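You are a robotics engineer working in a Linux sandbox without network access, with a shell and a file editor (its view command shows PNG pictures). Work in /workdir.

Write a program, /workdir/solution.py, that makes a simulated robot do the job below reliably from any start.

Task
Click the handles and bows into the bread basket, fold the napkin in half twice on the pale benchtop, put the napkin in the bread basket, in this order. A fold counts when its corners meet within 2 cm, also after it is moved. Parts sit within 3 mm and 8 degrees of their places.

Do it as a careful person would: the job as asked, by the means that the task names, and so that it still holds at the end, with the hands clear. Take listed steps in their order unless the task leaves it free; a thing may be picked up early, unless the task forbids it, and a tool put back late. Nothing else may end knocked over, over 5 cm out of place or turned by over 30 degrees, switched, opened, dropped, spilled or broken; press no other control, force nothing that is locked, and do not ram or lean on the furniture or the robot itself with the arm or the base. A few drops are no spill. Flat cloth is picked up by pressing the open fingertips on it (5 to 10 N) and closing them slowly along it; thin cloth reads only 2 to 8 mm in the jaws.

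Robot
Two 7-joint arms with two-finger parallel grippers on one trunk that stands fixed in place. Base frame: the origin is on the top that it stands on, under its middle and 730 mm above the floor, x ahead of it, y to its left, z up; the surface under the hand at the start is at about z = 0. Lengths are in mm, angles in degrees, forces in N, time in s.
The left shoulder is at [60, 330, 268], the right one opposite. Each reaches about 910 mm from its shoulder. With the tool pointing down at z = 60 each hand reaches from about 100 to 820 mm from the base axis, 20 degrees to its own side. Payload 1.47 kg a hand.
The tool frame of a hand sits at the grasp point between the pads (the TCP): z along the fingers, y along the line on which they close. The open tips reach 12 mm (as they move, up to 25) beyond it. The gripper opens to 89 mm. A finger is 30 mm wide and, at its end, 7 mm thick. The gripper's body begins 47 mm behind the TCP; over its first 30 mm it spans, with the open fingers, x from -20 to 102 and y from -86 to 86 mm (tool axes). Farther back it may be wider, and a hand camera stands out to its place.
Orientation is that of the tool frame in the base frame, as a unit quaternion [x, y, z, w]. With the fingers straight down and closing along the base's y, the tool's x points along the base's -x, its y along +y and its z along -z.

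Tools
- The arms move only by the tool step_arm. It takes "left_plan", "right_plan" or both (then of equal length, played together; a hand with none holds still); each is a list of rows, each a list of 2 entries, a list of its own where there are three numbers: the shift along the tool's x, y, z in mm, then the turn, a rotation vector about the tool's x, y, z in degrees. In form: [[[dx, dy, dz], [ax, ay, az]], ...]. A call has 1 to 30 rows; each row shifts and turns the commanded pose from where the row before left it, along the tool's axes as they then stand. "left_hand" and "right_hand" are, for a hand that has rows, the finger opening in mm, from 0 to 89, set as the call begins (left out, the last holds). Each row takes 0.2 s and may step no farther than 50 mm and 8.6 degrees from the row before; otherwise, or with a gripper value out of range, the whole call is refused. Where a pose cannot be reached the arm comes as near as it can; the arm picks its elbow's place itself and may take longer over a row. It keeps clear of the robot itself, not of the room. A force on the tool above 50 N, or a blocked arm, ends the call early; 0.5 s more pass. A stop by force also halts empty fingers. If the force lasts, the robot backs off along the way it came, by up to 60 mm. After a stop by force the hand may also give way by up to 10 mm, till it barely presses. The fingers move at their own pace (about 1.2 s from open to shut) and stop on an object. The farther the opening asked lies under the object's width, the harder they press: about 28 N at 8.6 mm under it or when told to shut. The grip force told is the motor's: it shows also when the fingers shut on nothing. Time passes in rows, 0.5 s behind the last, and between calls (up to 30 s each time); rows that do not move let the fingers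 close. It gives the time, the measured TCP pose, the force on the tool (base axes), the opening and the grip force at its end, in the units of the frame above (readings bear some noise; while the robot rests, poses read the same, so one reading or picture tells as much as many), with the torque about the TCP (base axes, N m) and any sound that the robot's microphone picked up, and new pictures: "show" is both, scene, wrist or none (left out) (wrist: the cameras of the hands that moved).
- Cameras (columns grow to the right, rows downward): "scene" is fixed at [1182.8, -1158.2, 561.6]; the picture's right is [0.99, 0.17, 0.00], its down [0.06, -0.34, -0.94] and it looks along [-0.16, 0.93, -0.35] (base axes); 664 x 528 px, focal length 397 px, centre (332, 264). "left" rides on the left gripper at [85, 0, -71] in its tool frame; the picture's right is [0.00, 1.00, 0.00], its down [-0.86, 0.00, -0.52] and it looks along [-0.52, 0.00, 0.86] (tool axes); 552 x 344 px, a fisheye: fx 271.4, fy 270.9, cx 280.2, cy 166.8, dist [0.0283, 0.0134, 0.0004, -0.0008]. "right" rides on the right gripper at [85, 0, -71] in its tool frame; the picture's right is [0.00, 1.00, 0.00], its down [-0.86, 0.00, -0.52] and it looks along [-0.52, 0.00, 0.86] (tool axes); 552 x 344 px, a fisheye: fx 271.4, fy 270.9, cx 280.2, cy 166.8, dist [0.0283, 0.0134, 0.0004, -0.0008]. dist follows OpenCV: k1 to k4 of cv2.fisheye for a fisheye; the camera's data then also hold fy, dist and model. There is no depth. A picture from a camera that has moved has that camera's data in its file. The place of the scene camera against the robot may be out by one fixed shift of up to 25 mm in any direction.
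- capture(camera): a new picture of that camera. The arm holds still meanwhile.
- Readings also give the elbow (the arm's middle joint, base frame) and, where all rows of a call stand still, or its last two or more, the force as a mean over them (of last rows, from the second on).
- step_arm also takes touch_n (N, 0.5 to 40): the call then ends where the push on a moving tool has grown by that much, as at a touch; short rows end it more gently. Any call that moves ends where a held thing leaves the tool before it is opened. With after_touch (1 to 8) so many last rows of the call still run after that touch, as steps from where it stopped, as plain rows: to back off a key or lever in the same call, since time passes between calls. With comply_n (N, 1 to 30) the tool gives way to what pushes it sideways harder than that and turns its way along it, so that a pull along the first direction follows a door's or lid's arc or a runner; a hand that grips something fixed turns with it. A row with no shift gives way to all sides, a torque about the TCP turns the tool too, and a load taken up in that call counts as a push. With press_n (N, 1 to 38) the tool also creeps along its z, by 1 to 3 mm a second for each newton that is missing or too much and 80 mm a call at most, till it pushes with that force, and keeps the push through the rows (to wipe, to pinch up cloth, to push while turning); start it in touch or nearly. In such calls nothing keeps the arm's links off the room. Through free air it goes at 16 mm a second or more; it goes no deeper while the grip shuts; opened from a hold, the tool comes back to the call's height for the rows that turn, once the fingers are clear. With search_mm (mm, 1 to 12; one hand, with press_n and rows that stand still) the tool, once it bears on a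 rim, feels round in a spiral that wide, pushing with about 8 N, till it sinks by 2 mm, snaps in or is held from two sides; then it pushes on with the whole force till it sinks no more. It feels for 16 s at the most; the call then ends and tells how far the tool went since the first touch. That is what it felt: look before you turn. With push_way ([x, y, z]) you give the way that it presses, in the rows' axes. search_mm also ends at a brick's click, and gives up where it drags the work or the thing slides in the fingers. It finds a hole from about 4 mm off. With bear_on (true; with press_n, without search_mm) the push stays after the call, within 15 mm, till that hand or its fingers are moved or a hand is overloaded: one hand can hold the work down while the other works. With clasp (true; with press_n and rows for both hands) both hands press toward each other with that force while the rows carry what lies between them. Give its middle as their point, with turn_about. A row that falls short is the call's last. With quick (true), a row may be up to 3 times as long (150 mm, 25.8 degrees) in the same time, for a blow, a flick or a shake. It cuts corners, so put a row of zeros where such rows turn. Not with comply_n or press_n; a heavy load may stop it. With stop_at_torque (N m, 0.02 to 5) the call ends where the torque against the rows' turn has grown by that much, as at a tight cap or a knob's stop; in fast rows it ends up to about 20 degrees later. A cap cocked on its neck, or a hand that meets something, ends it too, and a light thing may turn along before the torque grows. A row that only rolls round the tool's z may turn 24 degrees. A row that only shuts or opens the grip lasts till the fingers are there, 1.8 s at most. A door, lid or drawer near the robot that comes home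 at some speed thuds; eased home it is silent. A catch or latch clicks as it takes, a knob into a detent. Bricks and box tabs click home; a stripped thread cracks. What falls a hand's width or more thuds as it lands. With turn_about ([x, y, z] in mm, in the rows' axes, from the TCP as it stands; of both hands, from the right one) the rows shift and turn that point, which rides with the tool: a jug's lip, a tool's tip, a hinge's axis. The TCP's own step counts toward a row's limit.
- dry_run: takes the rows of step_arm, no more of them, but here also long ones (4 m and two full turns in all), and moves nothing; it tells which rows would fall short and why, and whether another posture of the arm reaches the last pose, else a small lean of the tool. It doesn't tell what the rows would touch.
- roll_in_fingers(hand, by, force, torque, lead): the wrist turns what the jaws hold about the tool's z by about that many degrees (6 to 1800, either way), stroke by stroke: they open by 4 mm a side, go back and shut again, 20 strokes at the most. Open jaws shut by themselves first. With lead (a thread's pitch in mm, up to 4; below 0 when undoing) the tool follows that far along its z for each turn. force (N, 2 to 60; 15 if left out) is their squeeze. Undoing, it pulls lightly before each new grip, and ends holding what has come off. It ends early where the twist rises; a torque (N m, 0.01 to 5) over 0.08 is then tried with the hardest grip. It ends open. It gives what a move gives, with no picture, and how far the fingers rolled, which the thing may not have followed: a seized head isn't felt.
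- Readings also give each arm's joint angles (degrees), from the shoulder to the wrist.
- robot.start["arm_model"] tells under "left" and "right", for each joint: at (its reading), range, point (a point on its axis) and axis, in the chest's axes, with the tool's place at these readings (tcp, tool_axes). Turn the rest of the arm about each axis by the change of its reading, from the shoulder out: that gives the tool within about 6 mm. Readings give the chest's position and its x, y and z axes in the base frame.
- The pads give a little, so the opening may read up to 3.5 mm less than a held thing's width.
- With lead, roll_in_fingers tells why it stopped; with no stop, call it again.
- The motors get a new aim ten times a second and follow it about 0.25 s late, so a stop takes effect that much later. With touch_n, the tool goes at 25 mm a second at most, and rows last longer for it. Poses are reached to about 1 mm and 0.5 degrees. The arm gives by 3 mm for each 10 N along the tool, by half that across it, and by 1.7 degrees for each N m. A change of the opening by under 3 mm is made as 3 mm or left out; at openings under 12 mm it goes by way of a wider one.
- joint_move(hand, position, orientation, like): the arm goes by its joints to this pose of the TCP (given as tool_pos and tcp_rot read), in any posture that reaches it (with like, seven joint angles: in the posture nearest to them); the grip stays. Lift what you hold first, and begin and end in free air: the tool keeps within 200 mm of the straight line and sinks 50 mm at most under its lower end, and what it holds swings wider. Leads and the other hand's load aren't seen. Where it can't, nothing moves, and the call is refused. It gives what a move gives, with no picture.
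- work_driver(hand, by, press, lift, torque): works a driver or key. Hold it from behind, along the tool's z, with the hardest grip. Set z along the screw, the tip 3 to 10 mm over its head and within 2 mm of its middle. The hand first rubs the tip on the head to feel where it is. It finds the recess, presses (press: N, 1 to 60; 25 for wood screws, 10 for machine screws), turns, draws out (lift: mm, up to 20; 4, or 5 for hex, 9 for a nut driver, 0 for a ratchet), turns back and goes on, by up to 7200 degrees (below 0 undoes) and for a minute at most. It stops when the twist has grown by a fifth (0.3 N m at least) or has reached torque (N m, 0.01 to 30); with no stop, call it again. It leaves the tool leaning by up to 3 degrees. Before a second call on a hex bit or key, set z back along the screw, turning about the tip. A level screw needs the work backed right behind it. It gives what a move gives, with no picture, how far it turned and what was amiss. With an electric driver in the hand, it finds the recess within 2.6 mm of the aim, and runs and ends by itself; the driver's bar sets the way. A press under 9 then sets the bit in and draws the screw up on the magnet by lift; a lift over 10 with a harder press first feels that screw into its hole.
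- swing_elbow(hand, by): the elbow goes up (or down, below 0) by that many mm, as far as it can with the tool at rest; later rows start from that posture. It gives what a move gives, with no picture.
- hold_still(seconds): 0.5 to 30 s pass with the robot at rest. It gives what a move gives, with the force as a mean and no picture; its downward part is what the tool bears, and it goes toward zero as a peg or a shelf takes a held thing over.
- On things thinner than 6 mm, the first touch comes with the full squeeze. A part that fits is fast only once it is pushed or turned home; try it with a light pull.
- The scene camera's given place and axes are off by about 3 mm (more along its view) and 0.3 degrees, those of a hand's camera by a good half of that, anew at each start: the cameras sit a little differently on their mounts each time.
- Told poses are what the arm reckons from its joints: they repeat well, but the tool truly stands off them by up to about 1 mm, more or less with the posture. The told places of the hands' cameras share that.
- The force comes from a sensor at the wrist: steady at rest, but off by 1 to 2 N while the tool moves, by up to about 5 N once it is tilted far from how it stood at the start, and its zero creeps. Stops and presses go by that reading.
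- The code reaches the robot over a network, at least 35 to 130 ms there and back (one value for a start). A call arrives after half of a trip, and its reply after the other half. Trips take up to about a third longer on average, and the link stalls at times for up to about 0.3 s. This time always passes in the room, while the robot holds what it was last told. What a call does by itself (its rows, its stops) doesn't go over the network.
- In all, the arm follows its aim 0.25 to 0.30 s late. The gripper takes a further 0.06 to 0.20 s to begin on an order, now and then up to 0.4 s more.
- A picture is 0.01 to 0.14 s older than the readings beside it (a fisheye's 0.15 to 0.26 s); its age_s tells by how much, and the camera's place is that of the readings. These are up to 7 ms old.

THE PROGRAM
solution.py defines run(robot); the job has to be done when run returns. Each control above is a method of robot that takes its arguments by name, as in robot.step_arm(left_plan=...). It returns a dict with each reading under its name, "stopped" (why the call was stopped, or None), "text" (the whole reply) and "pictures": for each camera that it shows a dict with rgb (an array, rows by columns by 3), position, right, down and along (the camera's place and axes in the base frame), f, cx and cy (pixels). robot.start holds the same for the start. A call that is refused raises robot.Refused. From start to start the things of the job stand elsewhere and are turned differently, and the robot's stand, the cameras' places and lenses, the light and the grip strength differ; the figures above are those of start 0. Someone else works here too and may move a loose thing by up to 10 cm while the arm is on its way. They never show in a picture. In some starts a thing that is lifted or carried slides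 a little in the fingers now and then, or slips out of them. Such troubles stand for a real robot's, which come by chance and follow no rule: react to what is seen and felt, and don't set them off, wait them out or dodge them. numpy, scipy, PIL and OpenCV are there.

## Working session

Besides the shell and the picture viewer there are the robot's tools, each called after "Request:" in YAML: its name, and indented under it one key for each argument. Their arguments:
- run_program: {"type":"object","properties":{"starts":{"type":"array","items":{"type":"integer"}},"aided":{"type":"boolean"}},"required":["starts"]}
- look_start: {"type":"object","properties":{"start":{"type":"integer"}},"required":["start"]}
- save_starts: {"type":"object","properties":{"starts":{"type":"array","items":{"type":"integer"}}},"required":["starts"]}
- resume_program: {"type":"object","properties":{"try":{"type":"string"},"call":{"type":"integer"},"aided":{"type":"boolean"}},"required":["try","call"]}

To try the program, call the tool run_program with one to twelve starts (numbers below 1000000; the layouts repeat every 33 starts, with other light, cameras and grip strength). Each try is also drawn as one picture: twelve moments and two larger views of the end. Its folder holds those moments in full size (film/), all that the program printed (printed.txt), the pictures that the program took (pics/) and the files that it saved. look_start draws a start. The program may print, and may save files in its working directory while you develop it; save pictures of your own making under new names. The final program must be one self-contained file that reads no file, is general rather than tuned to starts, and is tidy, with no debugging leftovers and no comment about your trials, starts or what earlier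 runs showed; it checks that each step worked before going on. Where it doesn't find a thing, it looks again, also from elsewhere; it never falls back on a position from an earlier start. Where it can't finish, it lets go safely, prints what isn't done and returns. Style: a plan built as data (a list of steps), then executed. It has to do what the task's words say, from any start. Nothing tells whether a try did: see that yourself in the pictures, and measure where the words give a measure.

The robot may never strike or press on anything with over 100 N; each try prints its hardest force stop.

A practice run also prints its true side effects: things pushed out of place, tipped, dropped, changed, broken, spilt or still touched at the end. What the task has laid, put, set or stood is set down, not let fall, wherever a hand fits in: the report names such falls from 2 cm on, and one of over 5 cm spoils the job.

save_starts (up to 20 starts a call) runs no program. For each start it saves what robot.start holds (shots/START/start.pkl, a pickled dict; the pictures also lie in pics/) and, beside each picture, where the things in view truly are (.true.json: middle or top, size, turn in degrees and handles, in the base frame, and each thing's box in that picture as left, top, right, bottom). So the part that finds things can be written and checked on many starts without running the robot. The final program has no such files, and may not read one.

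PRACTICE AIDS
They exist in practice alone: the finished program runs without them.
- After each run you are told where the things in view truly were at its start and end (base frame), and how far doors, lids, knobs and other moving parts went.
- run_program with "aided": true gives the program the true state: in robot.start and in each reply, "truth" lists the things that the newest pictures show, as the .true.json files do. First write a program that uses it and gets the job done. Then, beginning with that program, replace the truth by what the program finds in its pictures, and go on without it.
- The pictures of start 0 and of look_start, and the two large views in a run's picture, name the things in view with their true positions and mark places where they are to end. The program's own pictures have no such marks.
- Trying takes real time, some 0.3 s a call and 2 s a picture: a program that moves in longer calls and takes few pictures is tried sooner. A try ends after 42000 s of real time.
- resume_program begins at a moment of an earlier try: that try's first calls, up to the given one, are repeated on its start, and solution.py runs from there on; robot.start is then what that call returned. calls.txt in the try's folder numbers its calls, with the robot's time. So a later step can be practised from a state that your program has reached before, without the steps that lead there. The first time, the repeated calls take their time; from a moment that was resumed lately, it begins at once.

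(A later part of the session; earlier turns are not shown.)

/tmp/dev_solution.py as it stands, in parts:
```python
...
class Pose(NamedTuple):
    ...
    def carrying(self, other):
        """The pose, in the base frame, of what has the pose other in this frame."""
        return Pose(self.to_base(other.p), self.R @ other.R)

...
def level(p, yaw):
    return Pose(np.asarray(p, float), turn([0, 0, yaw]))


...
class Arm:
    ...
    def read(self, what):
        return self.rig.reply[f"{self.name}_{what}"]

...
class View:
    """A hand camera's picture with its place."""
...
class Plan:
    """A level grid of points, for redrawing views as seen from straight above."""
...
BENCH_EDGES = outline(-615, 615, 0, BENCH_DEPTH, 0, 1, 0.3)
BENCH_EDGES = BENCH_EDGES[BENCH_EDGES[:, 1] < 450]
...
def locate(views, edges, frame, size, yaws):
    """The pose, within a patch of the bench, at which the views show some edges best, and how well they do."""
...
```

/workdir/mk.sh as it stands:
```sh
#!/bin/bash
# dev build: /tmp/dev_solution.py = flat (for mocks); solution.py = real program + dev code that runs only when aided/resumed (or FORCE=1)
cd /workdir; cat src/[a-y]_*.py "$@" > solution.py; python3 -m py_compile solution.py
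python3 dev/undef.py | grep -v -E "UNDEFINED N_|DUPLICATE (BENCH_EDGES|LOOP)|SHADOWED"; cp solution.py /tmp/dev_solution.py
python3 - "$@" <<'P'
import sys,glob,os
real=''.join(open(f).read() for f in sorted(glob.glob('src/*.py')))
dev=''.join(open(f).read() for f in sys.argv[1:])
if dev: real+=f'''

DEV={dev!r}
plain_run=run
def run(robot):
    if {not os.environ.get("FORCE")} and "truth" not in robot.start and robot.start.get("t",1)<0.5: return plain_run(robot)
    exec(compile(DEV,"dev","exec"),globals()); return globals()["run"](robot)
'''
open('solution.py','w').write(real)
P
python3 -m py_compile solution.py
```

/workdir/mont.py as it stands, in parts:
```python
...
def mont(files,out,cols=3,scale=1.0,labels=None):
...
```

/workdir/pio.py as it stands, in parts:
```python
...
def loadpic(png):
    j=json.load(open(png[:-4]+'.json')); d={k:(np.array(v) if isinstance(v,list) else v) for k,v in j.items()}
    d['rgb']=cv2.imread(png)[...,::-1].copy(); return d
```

Request:
resume_program:
  try: "140_start213"
  call: 2

```text
start 213: the program ran to its end; ended at 11 s after 0 calls; force stops 0; side effects: none; picture: runs/141_start213/film.png
truly, at the start (base frame, mm): rope handle middle [764.0, -387.0, 44.0], turned 131.0 degrees; rope handle middle [731.0, -349.0, 44.0], turned 131.0 degrees; twine bow middle [611.0, -329.0, 9.0], turned 104.0 degrees; twine bow middle [593.0, -285.0, 19.0], turned 130.0 degrees; twine bow middle [626.0, -167.0, 14.0], turned -155.0 degrees; napkin middle [367.0, -197.0, 13.0], its own corners [[485.0, -113.0, 1.0], [444.0, -157.0, 5.0], [226.0, -233.0, 1.0], [402.0, -260.0, 1.0]], 26% lying open; pale benchtop top [276.0, -247.0, 0.0], turned 135.0 degrees; bread basket top [187.0, 103.0, 5.0],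 turned 135.0 degrees; handle board middle [692.0, -304.0, 11.0], turned 131.0 degrees; bread basket middle [187.0, 103.0, 23.0], turned 135.0 degrees; wound flower pot middle [283.0, -657.0, 38.0], turned 135.0 degrees
truly, at the end (base frame, mm): rope handle middle [764.0, -387.0, 44.0], turned 131.0 degrees; rope handle middle [731.0, -349.0, 44.0], turned 131.0 degrees; twine bow middle [611.0, -329.0, 9.0], turned 104.0 degrees; twine bow middle [593.0, -285.0, 19.0], turned 130.0 degrees; twine bow middle [626.0, -167.0, 14.0], turned -155.0 degrees; napkin middle [367.0, -197.0, 13.0], its own corners [[485.0, -113.0, 1.0], [444.0, -157.0, 5.0], [226.0, -233.0, 1.0], [402.0, -260.0, 1.0]], 26% lying open; pale benchtop top [276.0, -247.0, 0.0], turned 135.0 degrees; bread basket top [187.0, 103.0, 5.0], turned 135.0 degrees; handle board middle [692.0, -304.0, 11.0], turned 131.0 degrees
t 10.5
```

```bash
cd /workdir; ./mk.sh; md5sum solution.py
```

```text
checked
1fb89562727e67791c53b395817bd869  solution.py
```

```bash
cd /workdir; cat dev/off.py | head -40; cat pio.py | head -30; cat src/e_napsee.py; python3 - <<'P'
import glob,os
from mont import mont
fs=[]
for s in (200,211,219,205,209):
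    a=sorted(glob.glob(f'runs/140_start{s}/pics/*.png'),key=lambda f:int(os.path.basename(f).split('_')[0]))
    fs+=[a[-6],a[-2],a[-1]]
mont(fs,'v/r140_end.png',3,1,[f[14:] for f in fs])
P
```

```text
import pickle,glob,sys,os
exec(''.join(open(f'/workdir/src/{f}').read() for f in sorted(os.listdir('/workdir/src')) if f[0]<'y' and f.endswith('.py')))
sys.path.insert(0,'/workdir'); from mont import mont
np.set_printoptions(precision=1,suppress=True,linewidth=170)
def pairs_of(run):
    L=[l for l in pickle.load(open(run+'/log.pkl','rb')) if l['tag']=='v']
    return list(zip(L[::3],L[1::3],L[2::3]))
def truec(l):
    t=[x for x in l['truth'] if x['name']=='napkin']
    return np.array(t[0]['own_corners']) if t else None
def ortho(ls,size=(440,440),cell=1.35,at=(0,190)):
    B=Pose(*ls[0]['bench']); P=Plan(B.carrying(level([*at,2],180)),size,cell)
    im=P.draw([View(l['pic'],l.get('o',89)) for l in ls])[0].astype(np.uint8)[::-1,::-1][::-1,:,::-1][:,:].copy()
    im=P.draw([View(l['pic'],l.get('o',89)) for l in ls])[0].astype(np.uint8)[...,::-1].copy()
    c=truec(ls[-1])
    if c is not None:
        for i,k in enumerate(P.index(c).astype(int)): cv2.circle(im,tuple(k),5,[(0,0,255),(0,200,0),(255,0,255),(0,255,255)][i],1)
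    return im[:,::-1].copy()
import json,cv2,numpy as np,glob,os
def loadpic(png):
    j=json.load(open(png[:-4]+'.json')); d={k:(np.array(v) if isinstance(v,list) else v) for k,v in j.items()}
    d['rgb']=cv2.imread(png)[...,::-1].copy(); return d
# ---------------------------------------------------------------- seeing the napkin

NAPKIN = 306              # its side
CHECKS = 32               # of its gingham, along a side
CHECK = NAPKIN / CHECKS


class Corner(NamedTuple):
    p: np.ndarray
    inward: float         # heading of the line that halves it
    parity: int           # neighbouring corners differ in it
    score: float


class Cloth:
    """The napkin's outline and corners, as some views show them."""

    def __init__(self, views, frame, size=(620, 620), cell=1.5):
        self.plan = plan = Plan(frame.lifted_to(2), size, cell)
        rgb, self.seen = plan.draw(views)
        blue = blur(log_ratio(rgb, 2, 0), 0.7)
        dots = np.where(plan.grow(self.seen, -4), blur(blue, 2.5 / cell) - blur(blue, 7 / cell), 0)
        lit = rgb.sum(-1) > 0.22 * np.median(rgb.sum(-1)[self.seen])
        dots = lit & (dots > 0.07) & (blue > np.median(blue[self.seen]) + 0.05) & (log_ratio(rgb, 2, 1) > -0.05)
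        dots &= ~plan.grow(log_ratio(rgb, 0, 1) > np.median(log_ratio(rgb, 0, 1)[self.seen]) + 0.3, 7)
        core = largest(plan.grow(plan.grow(plan.grow(dots, 14), -26), 12))
        if core.sum() * cell ** 2 < 6000:
            raise Setback("the napkin is not in view")
        ring = plan.grow(core, 45) & ~plan.grow(core, 20) & self.seen & lit
        bench, dark = np.median(blue[ring]), np.percentile(blue[core], 88)
        self.tone = np.where(self.seen & lit & plan.grow(core, 25), (blue - bench) / (dark - bench), 0).clip(0, 1.1)
        pale = np.percentile(self.tone[plan.grow(core, -5)], 12)
        self.tone[plan.grow(plan.grow(rgb[..., 0] > 248, -7), 7) & ~core] = 0      # in glare the bench is as white as the cloth
        mask = largest(plan.grow(plan.grow((self.tone > max(0.55 * pale, 0.07)) | core, -3), 3))
        self.mask = ndimage.binary_fill_holes(plan.grow(plan.grow(mask, 8), -8))
        contour = max(cv2.findContours(self.mask.astype(np.uint8), cv2.RETR_EXTERNAL, cv2.CHAIN_APPROX_NONE)[0], key=len)
        self.outline = plan.place(contour[:, 0])
        self.area = self.mask.sum() * cell ** 2
        self.cover = self.area / NAPKIN ** 2
        self.middle = plan.points[self.mask].mean(0)
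        unseen = plan.grow(~np.pad(self.seen[1:-1, 1:-1], 1), 8)
        self.cut = self.outline[self.values(unseen, self.outline) > 0]      # where the views end before the napkin does

    def values(self, image, points):
        column, row = np.moveaxis(self.plan.index(points), -1, 0)
        return ndimage.map_coordinates(image.astype(float), [row, column], order=1)

    def count_checks(self, start, end):
        """Points along the weave, and a count that goes up by one with each check and is whole on the lines between them."""
        along = np.arange(apart(start, end))
        band = level(start, heading(end - start)).to_base(np.dstack(np.broadcast_arrays(along[:, None], np.arange(-9, 10), 0)))
        tone = self.values(self.tone, band).mean(1)[5:-5]
        wave = (tone - ndimage.gaussian_filter1d(tone, CHECK)) * np.exp(-1j * np.pi * along[5:-5] / CHECK)
        phase = np.unwrap(np.angle(ndimage.gaussian_filter1d(wave, CHECK, mode="constant")))
        return band[:, 9], along / CHECK + np.pad(phase[7:-7], 12, mode="edge") / np.pi + 0.5

    def centre_line_end(self, corner, neighbour):
        """The point of the centre line, by the count of the checks, near the side that leaves a hem at this corner."""
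        along = unit(neighbour.p - corner.p)
        depth = np.cross(UP, along) * np.sign(np.cross(along, way(corner.inward))[2])
        rim = self.outline[apart(self.outline, corner.p + NAPKIN / 2 * depth).argmin()]
        start = corner.p + 22 * along
        points, count = self.count_checks(start, start + 190 * unit(at_height(rim - corner.p, 0)))
        return points[np.abs(count - round(count[0]) - CHECKS / 2).argmin()]

    def halfway(self, point, yaw):
        """The point on the line between checks that halves the napkin along a heading through a point."""
        line = point + np.outer(range(-200, 200), way(yaw))
        points, count = self.count_checks(*line[self.values(self.mask, line) > 0.5][[0, -1]])
        return points[np.abs(count - round(count[[0, -1]].mean())).argmin()]

    def tips(self):
        """The points of the outline that jut out."""
        reach = apart(self.outline, self.middle)
        return self.outline[reach == ndimage.maximum_filter1d(reach, 60, mode="wrap")]

    def rectangle(self, yaw):
        """The pose and size of the tightest rectangle round the napkin, with its x axis near a heading."""
        def extent(angle):
            own = level([0, 0, 0], angle).to_own(self.outline)[:, :2]
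            return np.percentile(own, 4, 0), np.percentile(own, 96, 0)

        angle = min(yaw + np.arange(-45, 45, 0.5), key=lambda angle: np.subtract(*extent(angle)).prod())
        low, high = extent(angle)
        return level(turn([0, 0, angle]) @ at_height((low + high) / 2, 0), angle), high - low

    def unevenness(self, frame, size):
        """The points of a rectangle, short of its rim, and how far the checks stray there from what those farther in foretell."""
        points = Plan(frame, size, 1).points
        own, tone = frame.to_own(points)[..., :2], self.values(self.tone, points)
        depth = (size / 2 - np.abs(own)).min(-1)
        inner = depth > 18
        tone = (tone - tone[inner].mean()) / tone[inner].std()
        waves = np.exp(1j * np.pi * np.moveaxis(own, -1, 0) / CHECK)
        even = sum(np.cos(np.angle(wave * ndimage.gaussian_filter(inner * tone / wave, 12, mode="constant"))) for wave in waves)
        return points[depth > 12], blur((tone - even) ** 2, 4)[depth > 12]

    def pinch_near(self, point):
        """A pinch near a point of the rim, with its ridge along the weave; where there is room, well clear of all hems."""
        for depth in (40, 22):
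            inner = self.plan.points[self.plan.grow(self.mask, -depth)]
            if len(inner):
                p = inner[apart(inner, point).argmin()]
                if apart(p, point) < 1.7 * depth:
                    break
        down, across = np.gradient(blur(self.tone, 1))
        near = apart(self.plan.points, p) < 22
        weave = np.degrees(np.angle(((across + 1j * down)[near] ** 4).sum())) / 4 + heading(self.plan.frame.R[:, 0])
        rim = heading(self.outline[apart(self.outline, p).argmin()] - p) + 90
        return Pinch(at_height(p, 0), rim + wrap(weave - rim, 90))

    def corners(self):
        """The places where the outline and the checks look like a corner of the napkin, best first."""
        plan, reach = self.plan, round(30 / self.plan.cell)
        image = (np.sqrt(self.tone) * 0.5 + self.mask * 0.25 + self.tone * 0.25).astype(np.float32)
        x, y = np.meshgrid(*[np.arange(-reach, reach + 1) * plan.cell] * 2)
        best, kind = np.zeros(image.shape, np.float32), np.zeros(image.shape + (2,), int)
        padded = np.pad(image, reach)
        for angle, phases in itertools.product(range(0, 360, 8), itertools.product((0, 1), (0, 1))):
            sides = [x * way(angle + a)[0] + y * way(angle + a)[1] for a in (-45, 45)]
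            a, b = ((side // CHECK + phase + 1) % 2 for side, phase in zip(sides, phases))
            model = blur((0.5 + 0.1 * (a + b) + 0.3 * a * b) * (sides[0] > 0) * (sides[1] > 0), 1.6 / plan.cell)
            weight = np.exp(-(np.hypot(sides[0] - 6, sides[1] - 6) / 21) ** 4).astype(np.float32)
            weight /= weight.sum()
            model = model - (model * weight).sum()
            if phases == (0, 0):
                mean = cv2.matchTemplate(padded, weight, cv2.TM_CCORR)
                spread = np.sqrt(np.maximum(cv2.matchTemplate(padded ** 2, weight, cv2.TM_CCORR) - mean ** 2, 0.01))
            match = cv2.matchTemplate(padded, model * weight, cv2.TM_CCORR) / spread / np.sqrt((model ** 2 * weight).sum())
            kind[match > best] = angle, sum(phases) % 2
            best = np.maximum(best, match)
        best[~plan.grow(plan.grow(self.seen, -10) & self.mask, 8)] = 0
        peaks = np.argwhere((best == ndimage.maximum_filter(best, 2 * reach + 1)) & (best > 0.7))
        found = [Corner(plan.points[r, c], heading(plan.frame.R[:, 0]) + kind[r, c, 0], kind[r, c, 1], best[r, c]) for r, c in peaks]
        return sorted(found, key=lambda corner: -corner.score)


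def meeting(eyes, points):
    """The point nearest to the lines from some eyes through some points, and how far it misses them."""
    across = [np.eye(3) - np.outer(ray, ray) for ray in unit(np.array(points) - eyes)]
    p = np.linalg.solve(sum(across), sum(A @ eye for A, eye in zip(across, eyes)))
    return p, max(norm(A @ (p - eye)) for A, eye in zip(across, eyes))


def cloth_height(views, p):
    """How high the cloth lies at a place: there its checks agree best between the views."""
    patch = Plan(level(at_height(p, 0), 0), (28, 28), 1).points

    def likeness(z):
        images = [log_ratio(view.sample(patch + z * UP), 2, 0).ravel() for view in views if view.shows(patch + z * UP)]
        matches = [unit(a - a.mean()) @ unit(b - b.mean()) for a, b in itertools.combinations(images, 2)]
        return np.mean(matches or [-1])

    return max(range(-4, 40), key=likeness)


def agreeing(views, frame, size=(620, 620)):
    """The corners that two or more views show at the same place; the cleanest and flattest first."""
    sightings, found = [], []
    for view in views:
        with contextlib.suppress(Setback):
            sightings += [(corner, view.eye.p) for corner in Cloth([view], frame, size).corners()]
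    for first, _ in sorted(sightings, key=lambda sighting: -sighting[0].score):
        same = [(corner, eye) for corner, eye in sightings if corner.parity == first.parity
                and corner.score > first.score - 0.05 and abs(wrap(corner.inward - first.inward)) < 20 and apart(corner.p, first.p) < 18]
        if len(same) > 1 and all(apart(first.p, corner.p) > 25 for corner in found):
            corners, eyes = zip(*same)
            p, miss = meeting(np.array(eyes), [corner.p for corner in corners])
            inward = first.inward + np.mean([wrap(corner.inward - first.inward) for corner in corners])
            score = np.mean([corner.score for corner in corners]) - 0.004 * max(0, p[2] - 5)
            if miss < 4 and score > 0.9:
                bulk = cloth_height(views, p + 40 * way(inward))
                found.append(Corner(at_height(p, 0), inward, first.parity, score - 0.003 * max(0, bulk - 9)))
    return sorted(found, key=lambda corner: -corner.score)
```

View /workdir/v/r140_end.png

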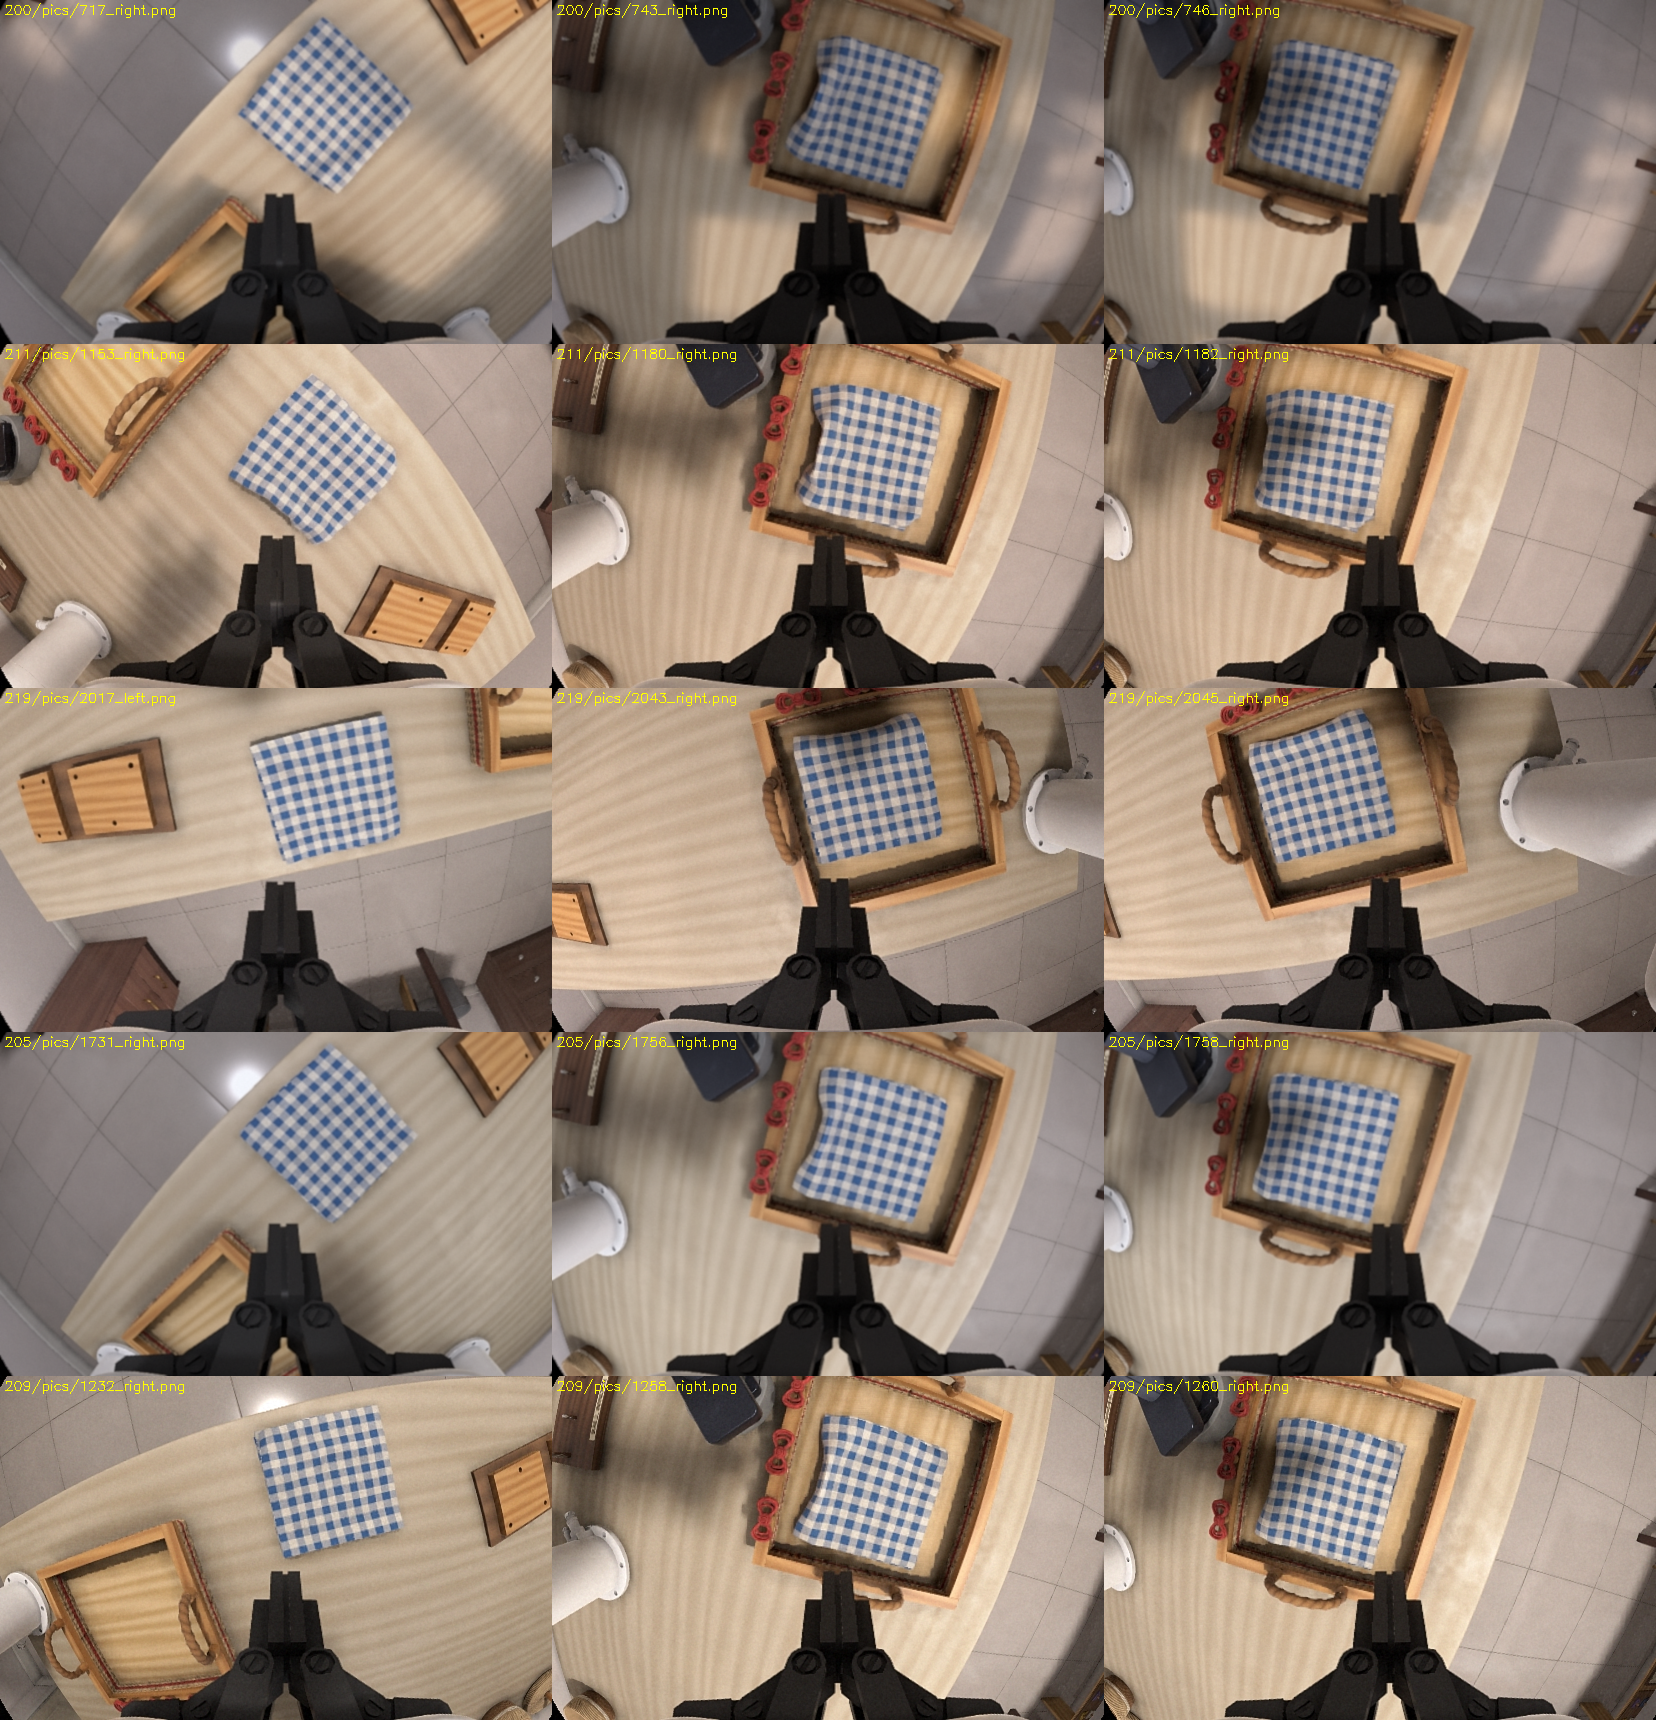

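```bash
cd /workdir; cat > /tmp/sq140.py <<'P'
import sys
exec(open('/workdir/dev/off.py').read())
from pio import loadpic
from multiprocessing import Pool
cv2.setNumThreads(1)
def num(f): return int(os.path.basename(f).split('_')[0])
def bench_of(run):
    views=[View(loadpic(f'{run}/pics/000_{a}.png'),89) for a in ('left','right')]
    return locate(views, BENCH_EDGES, level([450, 0, 0], 90), (1900, 1300), np.arange(-60, 61, 2))[0]
def groups(run):
    fs=sorted(glob.glob(run+'/pics/*.png'),key=num)[3:]
    G=[]
    for f in fs:
        if G and num(f)-num(G[-1][-1])<=3 and f[-8:]==G[-1][-1][-8:]: G[-1].append(f)
        else: G.append([f])
    return G
def draw(a):
    B,g=a
    P=Plan(B.carrying(level([0,190,2],180)),(620,460),2.9)
    return P.draw([View(loadpic(f),0) for f in g])[0].astype(np.uint8)[...,::-1][:,::-1].copy()
if __name__=='__main__':
  for s in sys.argv[2:]:
    run=f'runs/{sys.argv[1]}_start{s}'; B=bench_of(run); G=groups(run)
    G=[g for i,g in enumerate(G) if len(g)>1 and num(g[0])-num(G[i-1][-1])>11 or i==len(G)-1][-64:]
    with Pool(8) as p: ims=p.map(draw,[(B,g) for g in G])
    mont(ims,f'v/sq_{s}.png',8,1,[os.path.basename(g[0])[:-4] for g in G])
P
time python3 /tmp/sq140.py 140 218 220 222 202 228 211
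```

```text
real	0m23.757s
user	0m31.896s
sys	0m1.036s
```

View /workdir/v/sq_218.png

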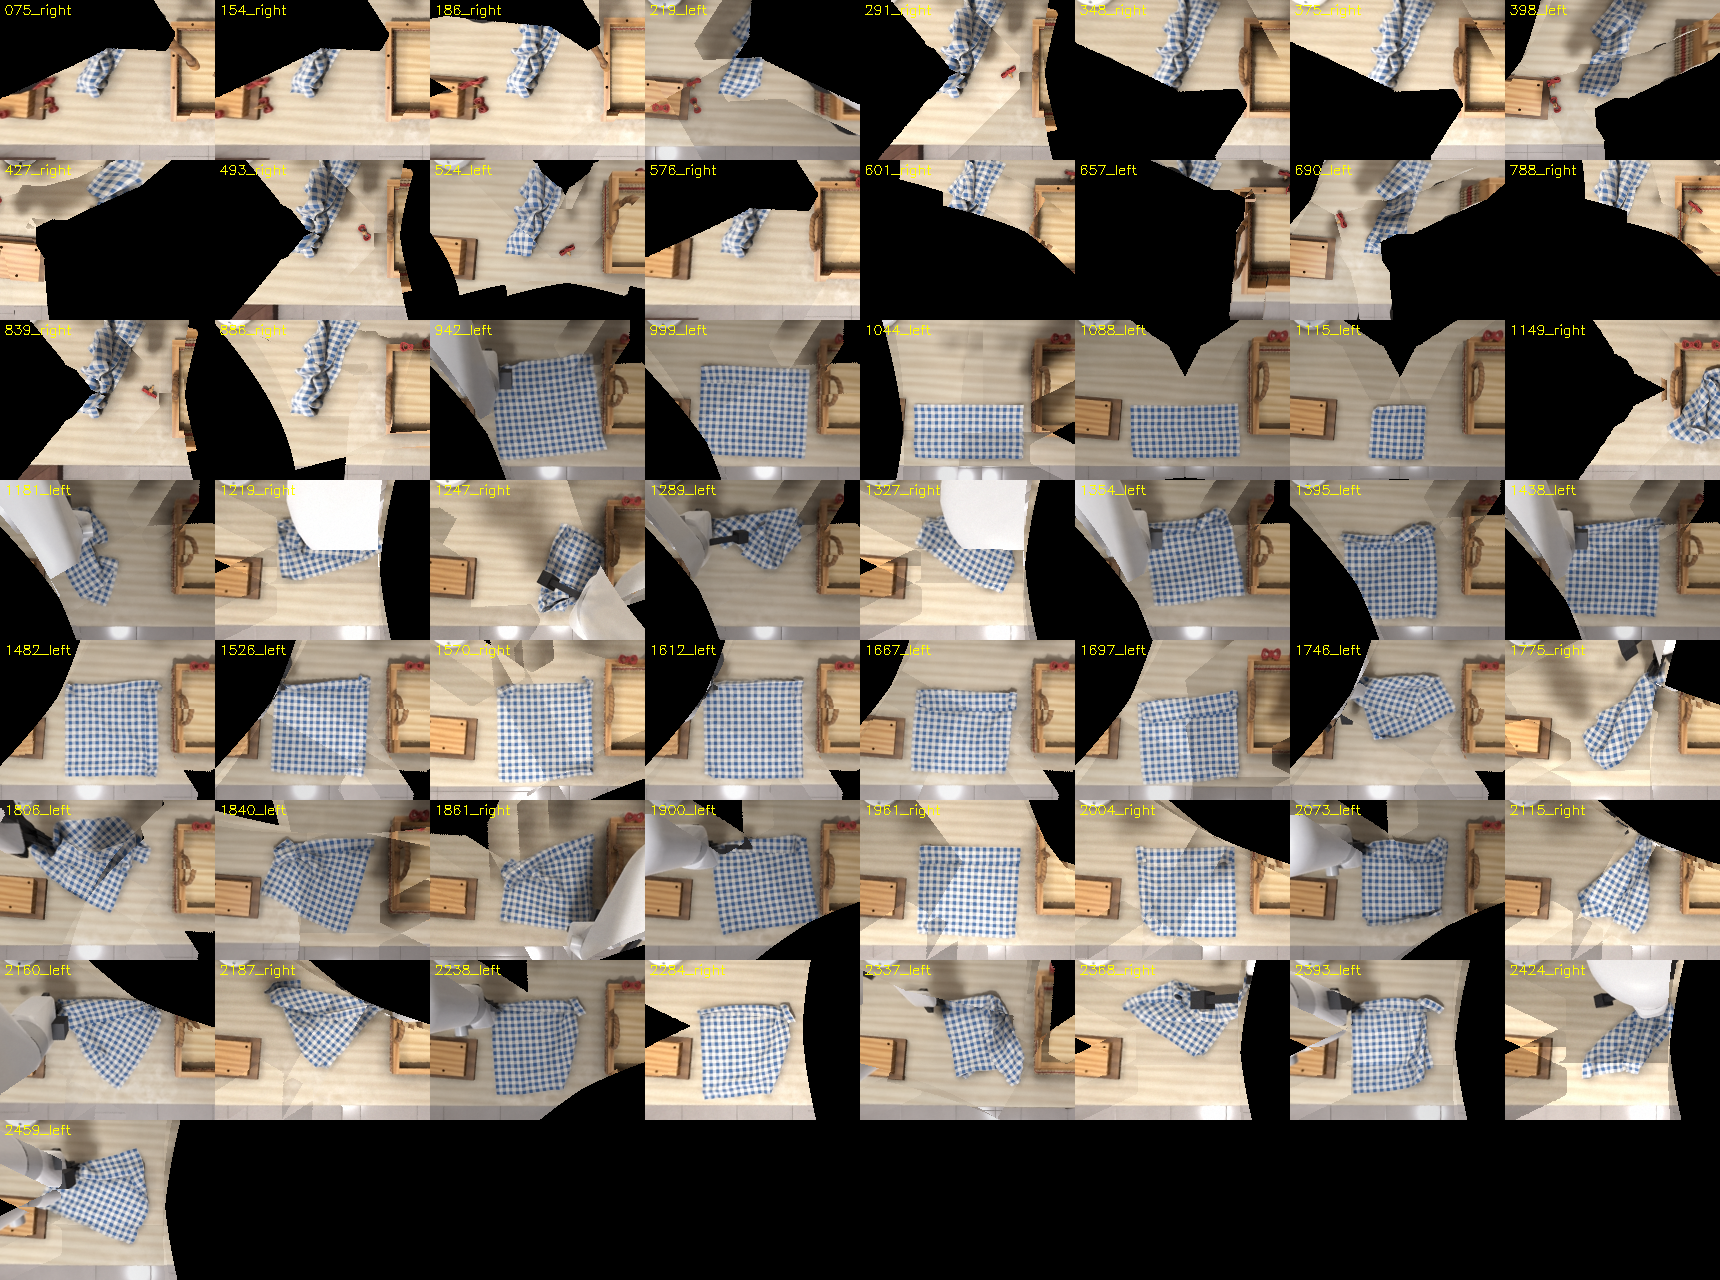

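View /workdir/v/sq_222.png

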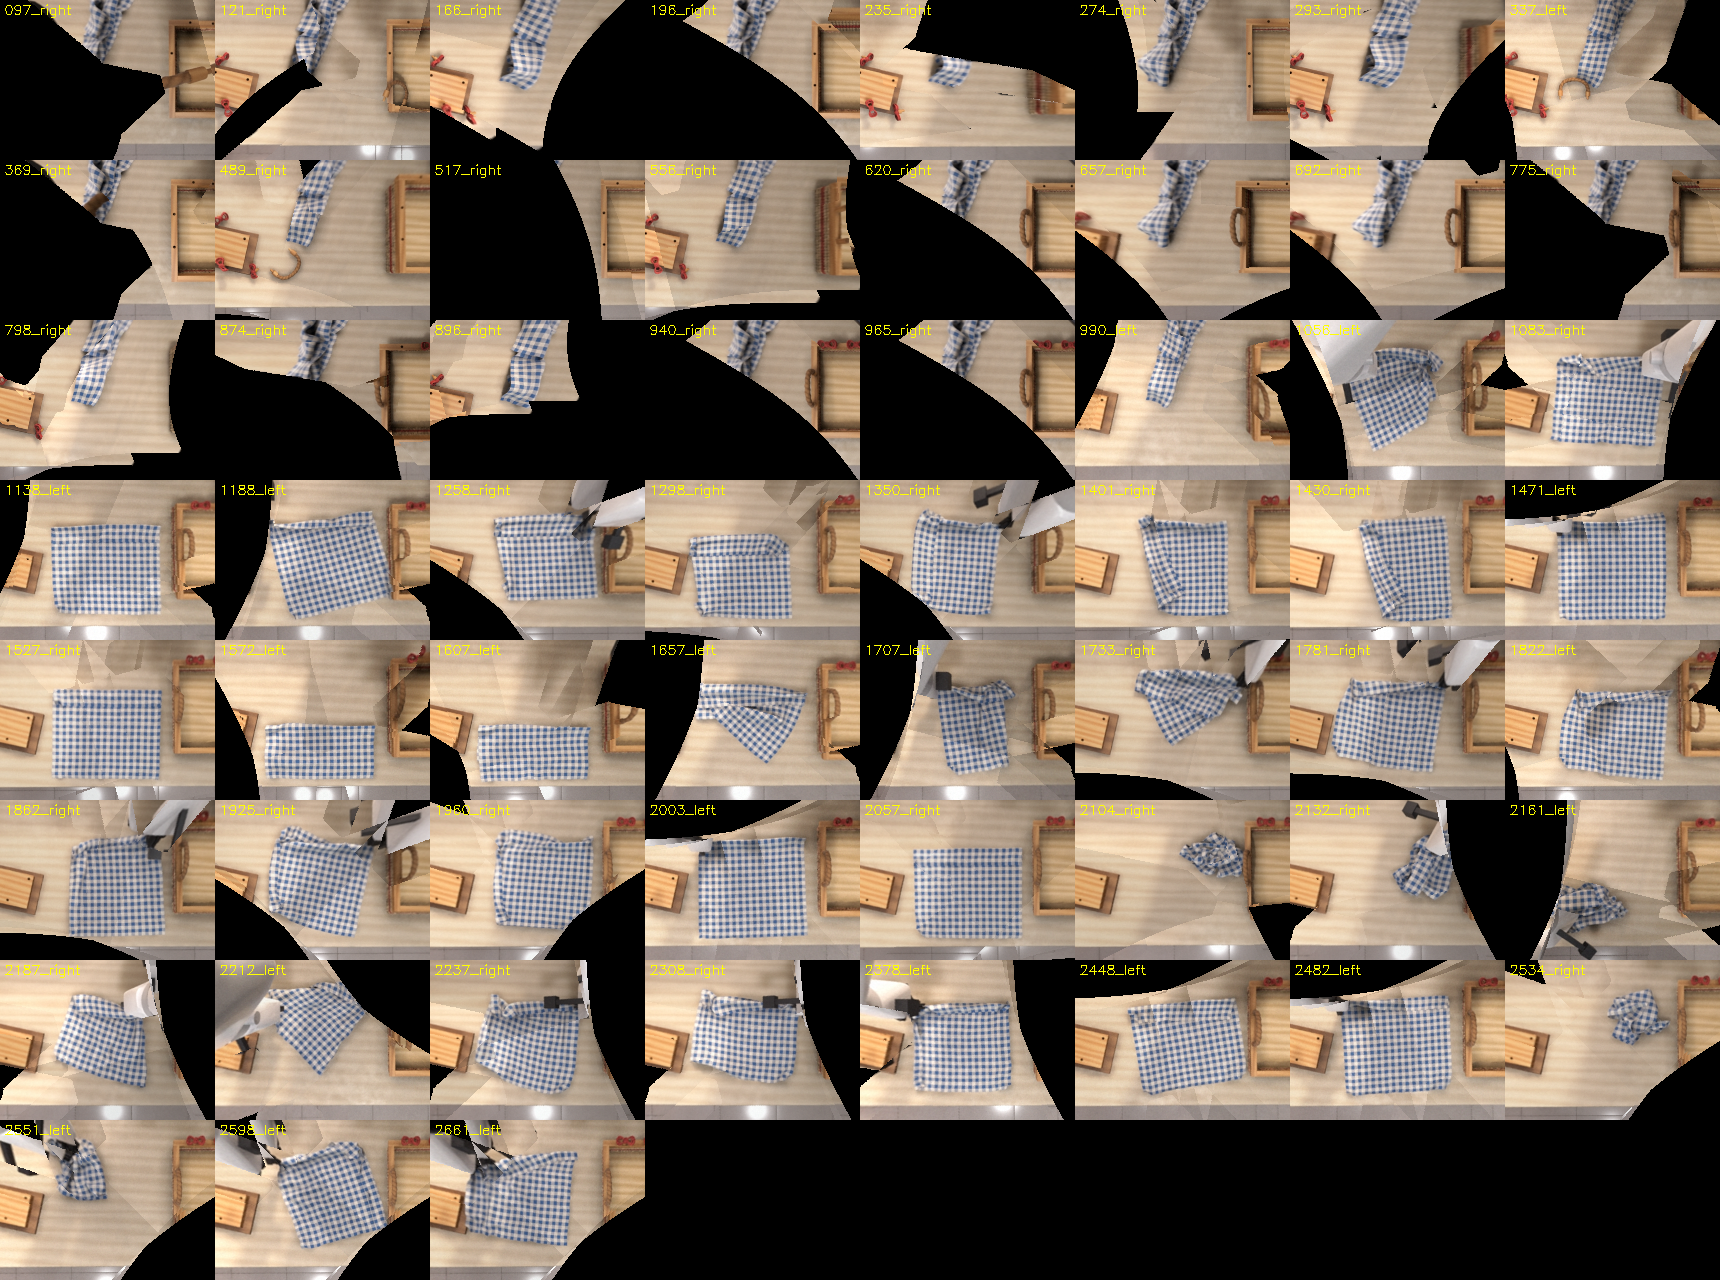

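View /workdir/v/sq_220.png

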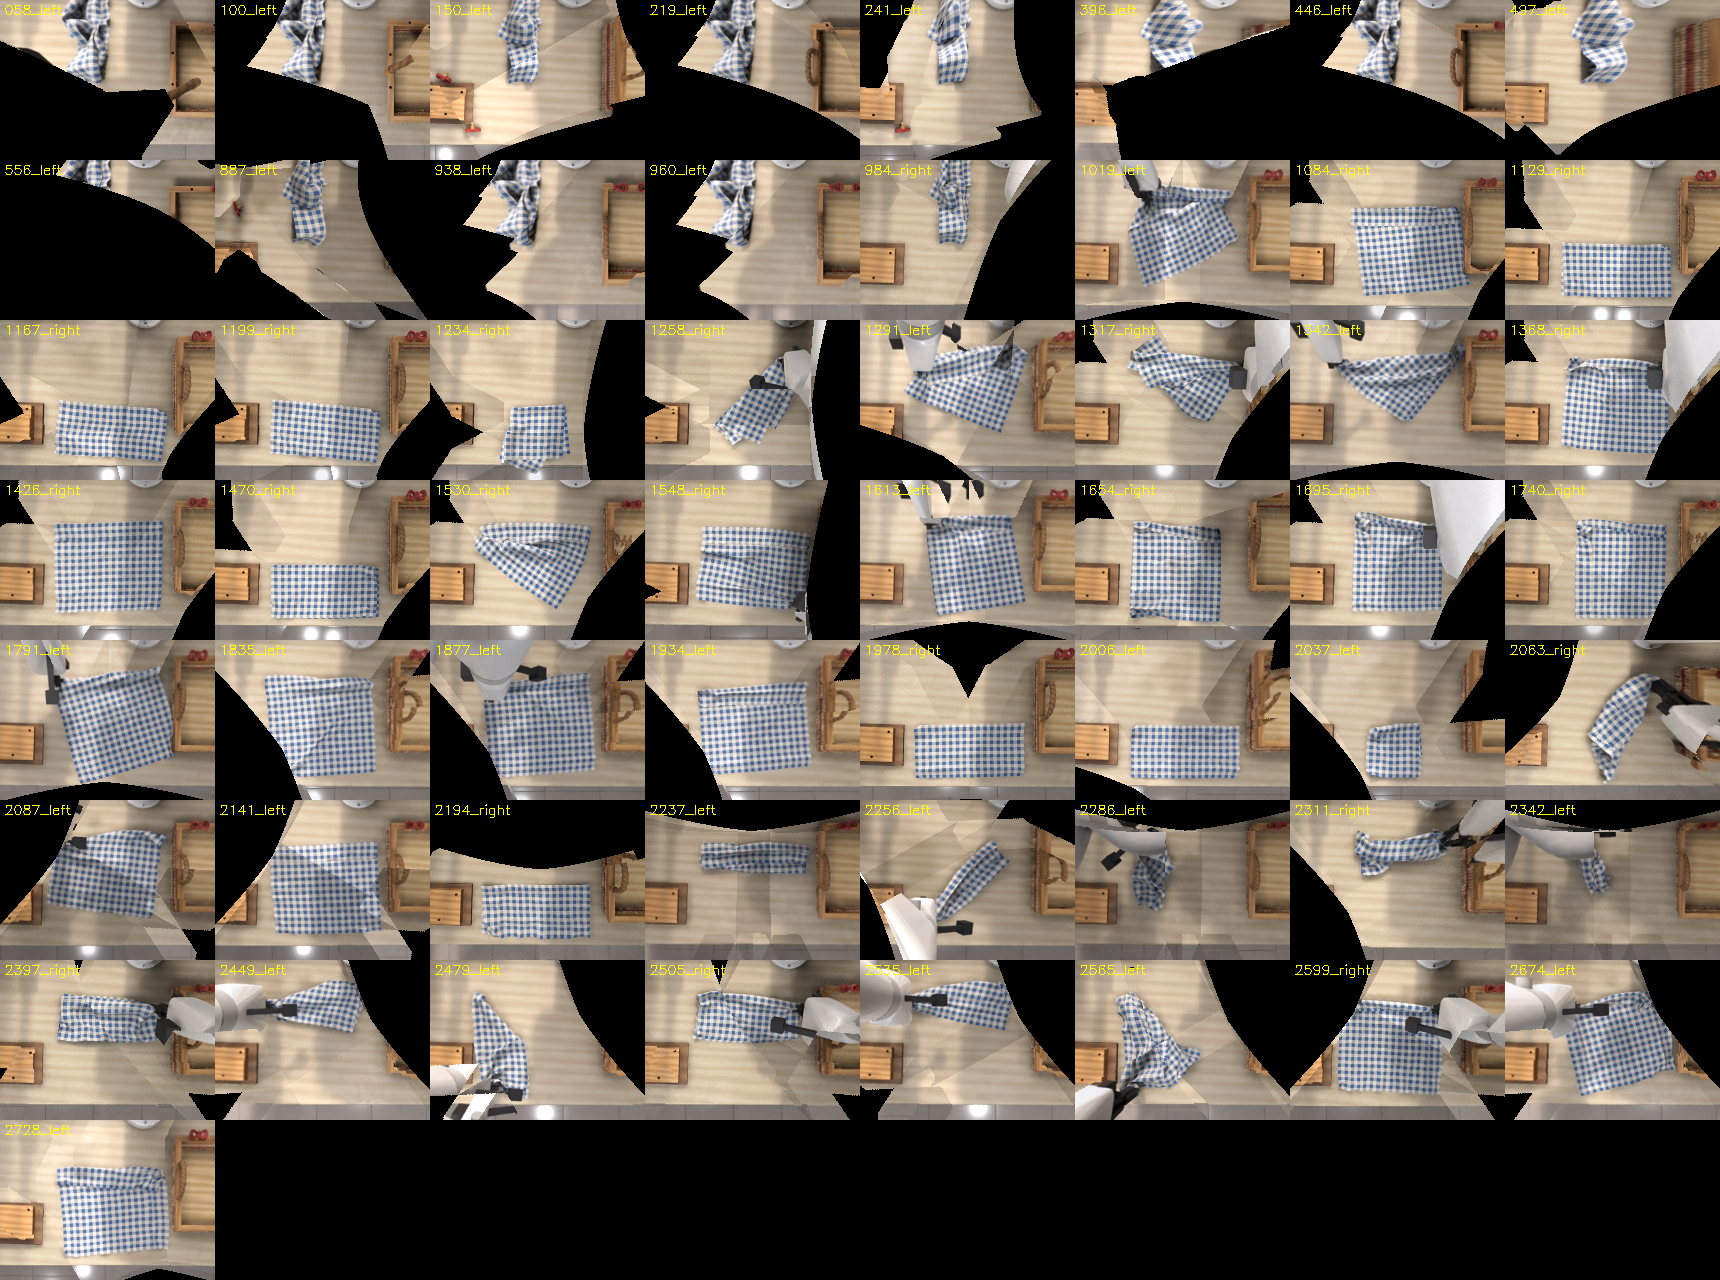

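```bash
cd /workdir; ls -d runs/13[5-9]_*; for d in runs/13[7-9]_*; do echo == $d; cut -c1-170 $d/printed.txt | head -42; done
```

```text
runs/135_start101
runs/136_start170
runs/136_start173
runs/136_start175
runs/136_start177
runs/136_start179
runs/136_start181
runs/136_start183
runs/136_start184
runs/136_start188
runs/136_start191
runs/136_start193
runs/136_start197
runs/137_start113
runs/138_start113
runs/139_start113
== runs/137_start113
  NAP t512 n2 [[95,25,1],[90,24,1],[98,20,2],[93,21,3]] d[5,6,5,9,5,5] area 0.27 rect [162,160]
   pinch 58 [('l', 'c1:165', '[9,168]', 3.1)]
   let go [('l', 3.1, 5)]
  NAP t537 n4 [[94,31,1],[89,29,1],[97,26,2],[92,28,3]] d[5,6,4,9,4,5] area 0.27 rect [161,160]
   pinch 58 [('l', 'c1:158', '[11,166]', 2.7)]
   let go [('l', 2.7, 5)]
  NAP t560 n6 [[95,35,1],[90,34,1],[98,30,1],[95,39,3]] d[5,6,4,9,7,10] area 0.27 rect [161,159]
   pinch 58 [('l', 'c3:156', '[13,171]', 2.3)]
   let go [('l', 2.3, 0)]
  NAP t604 n8 [[411,135,6],[407,132,6],[411,129,7],[411,143,9]] d[5,6,9,5,12,14] area 0.27 rect [159,160]
EXC Setback('the top layer is wrinkled or falls short of the others') [('run', 168), ('check_in_basket', 2336), ('check_shape', 2326)]
== runs/138_start113
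VAR 22 68 7
  NAP t512 n2 [[95,25,1],[90,24,1],[98,20,2],[93,21,3]] d[5,6,5,9,5,5] area 0.27 rect [163,160]
   pinch 68 [('l', 'c1:153', '[9,153]', 5.1)]
   held [[90,45,1],[86,44,1],[94,40,2],[88,41,3]]
   let go [('l', 5.1, 0)]
  NAP t557 n5 [[409,148,6],[406,153,7],[414,152,7],[408,152,8]] d[6,6,5,8,2,6] area 0.27 rect [161,159]
accepted
== runs/139_start113
VAR 10 58 16
  NAP t514 n2 [[95,25,1],[90,24,1],[98,20,2],[93,21,3]] d[5,6,5,9,5,5] area 0.27 rect [163,160]
   pinch 58 [('l', 'c1:163', '[7,165]', 6.6)]
   held [[89,51,1],[85,50,1],[93,47,2],[87,48,3]]
   let go [('l', 6.6, 0)]
VAR 19 58 16
  NAP t539 n5 [[93,41,1],[88,40,1],[96,37,2],[91,38,3]] d[5,5,4,9,4,5] area 0.26 rect [162,159]
   pinch 58 [('l', 'c1:155', '[8,173]', 6.2)]
   held [[85,59,1],[80,58,1],[88,55,2],[83,56,3]]
   let go [('l', 6.2, 0)]
  NAP t584 n8 [[409,148,6],[405,152,7],[413,149,7],[407,149,8]] d[6,4,3,9,4,6] area 0.27 rect [160,160]
accepted
```

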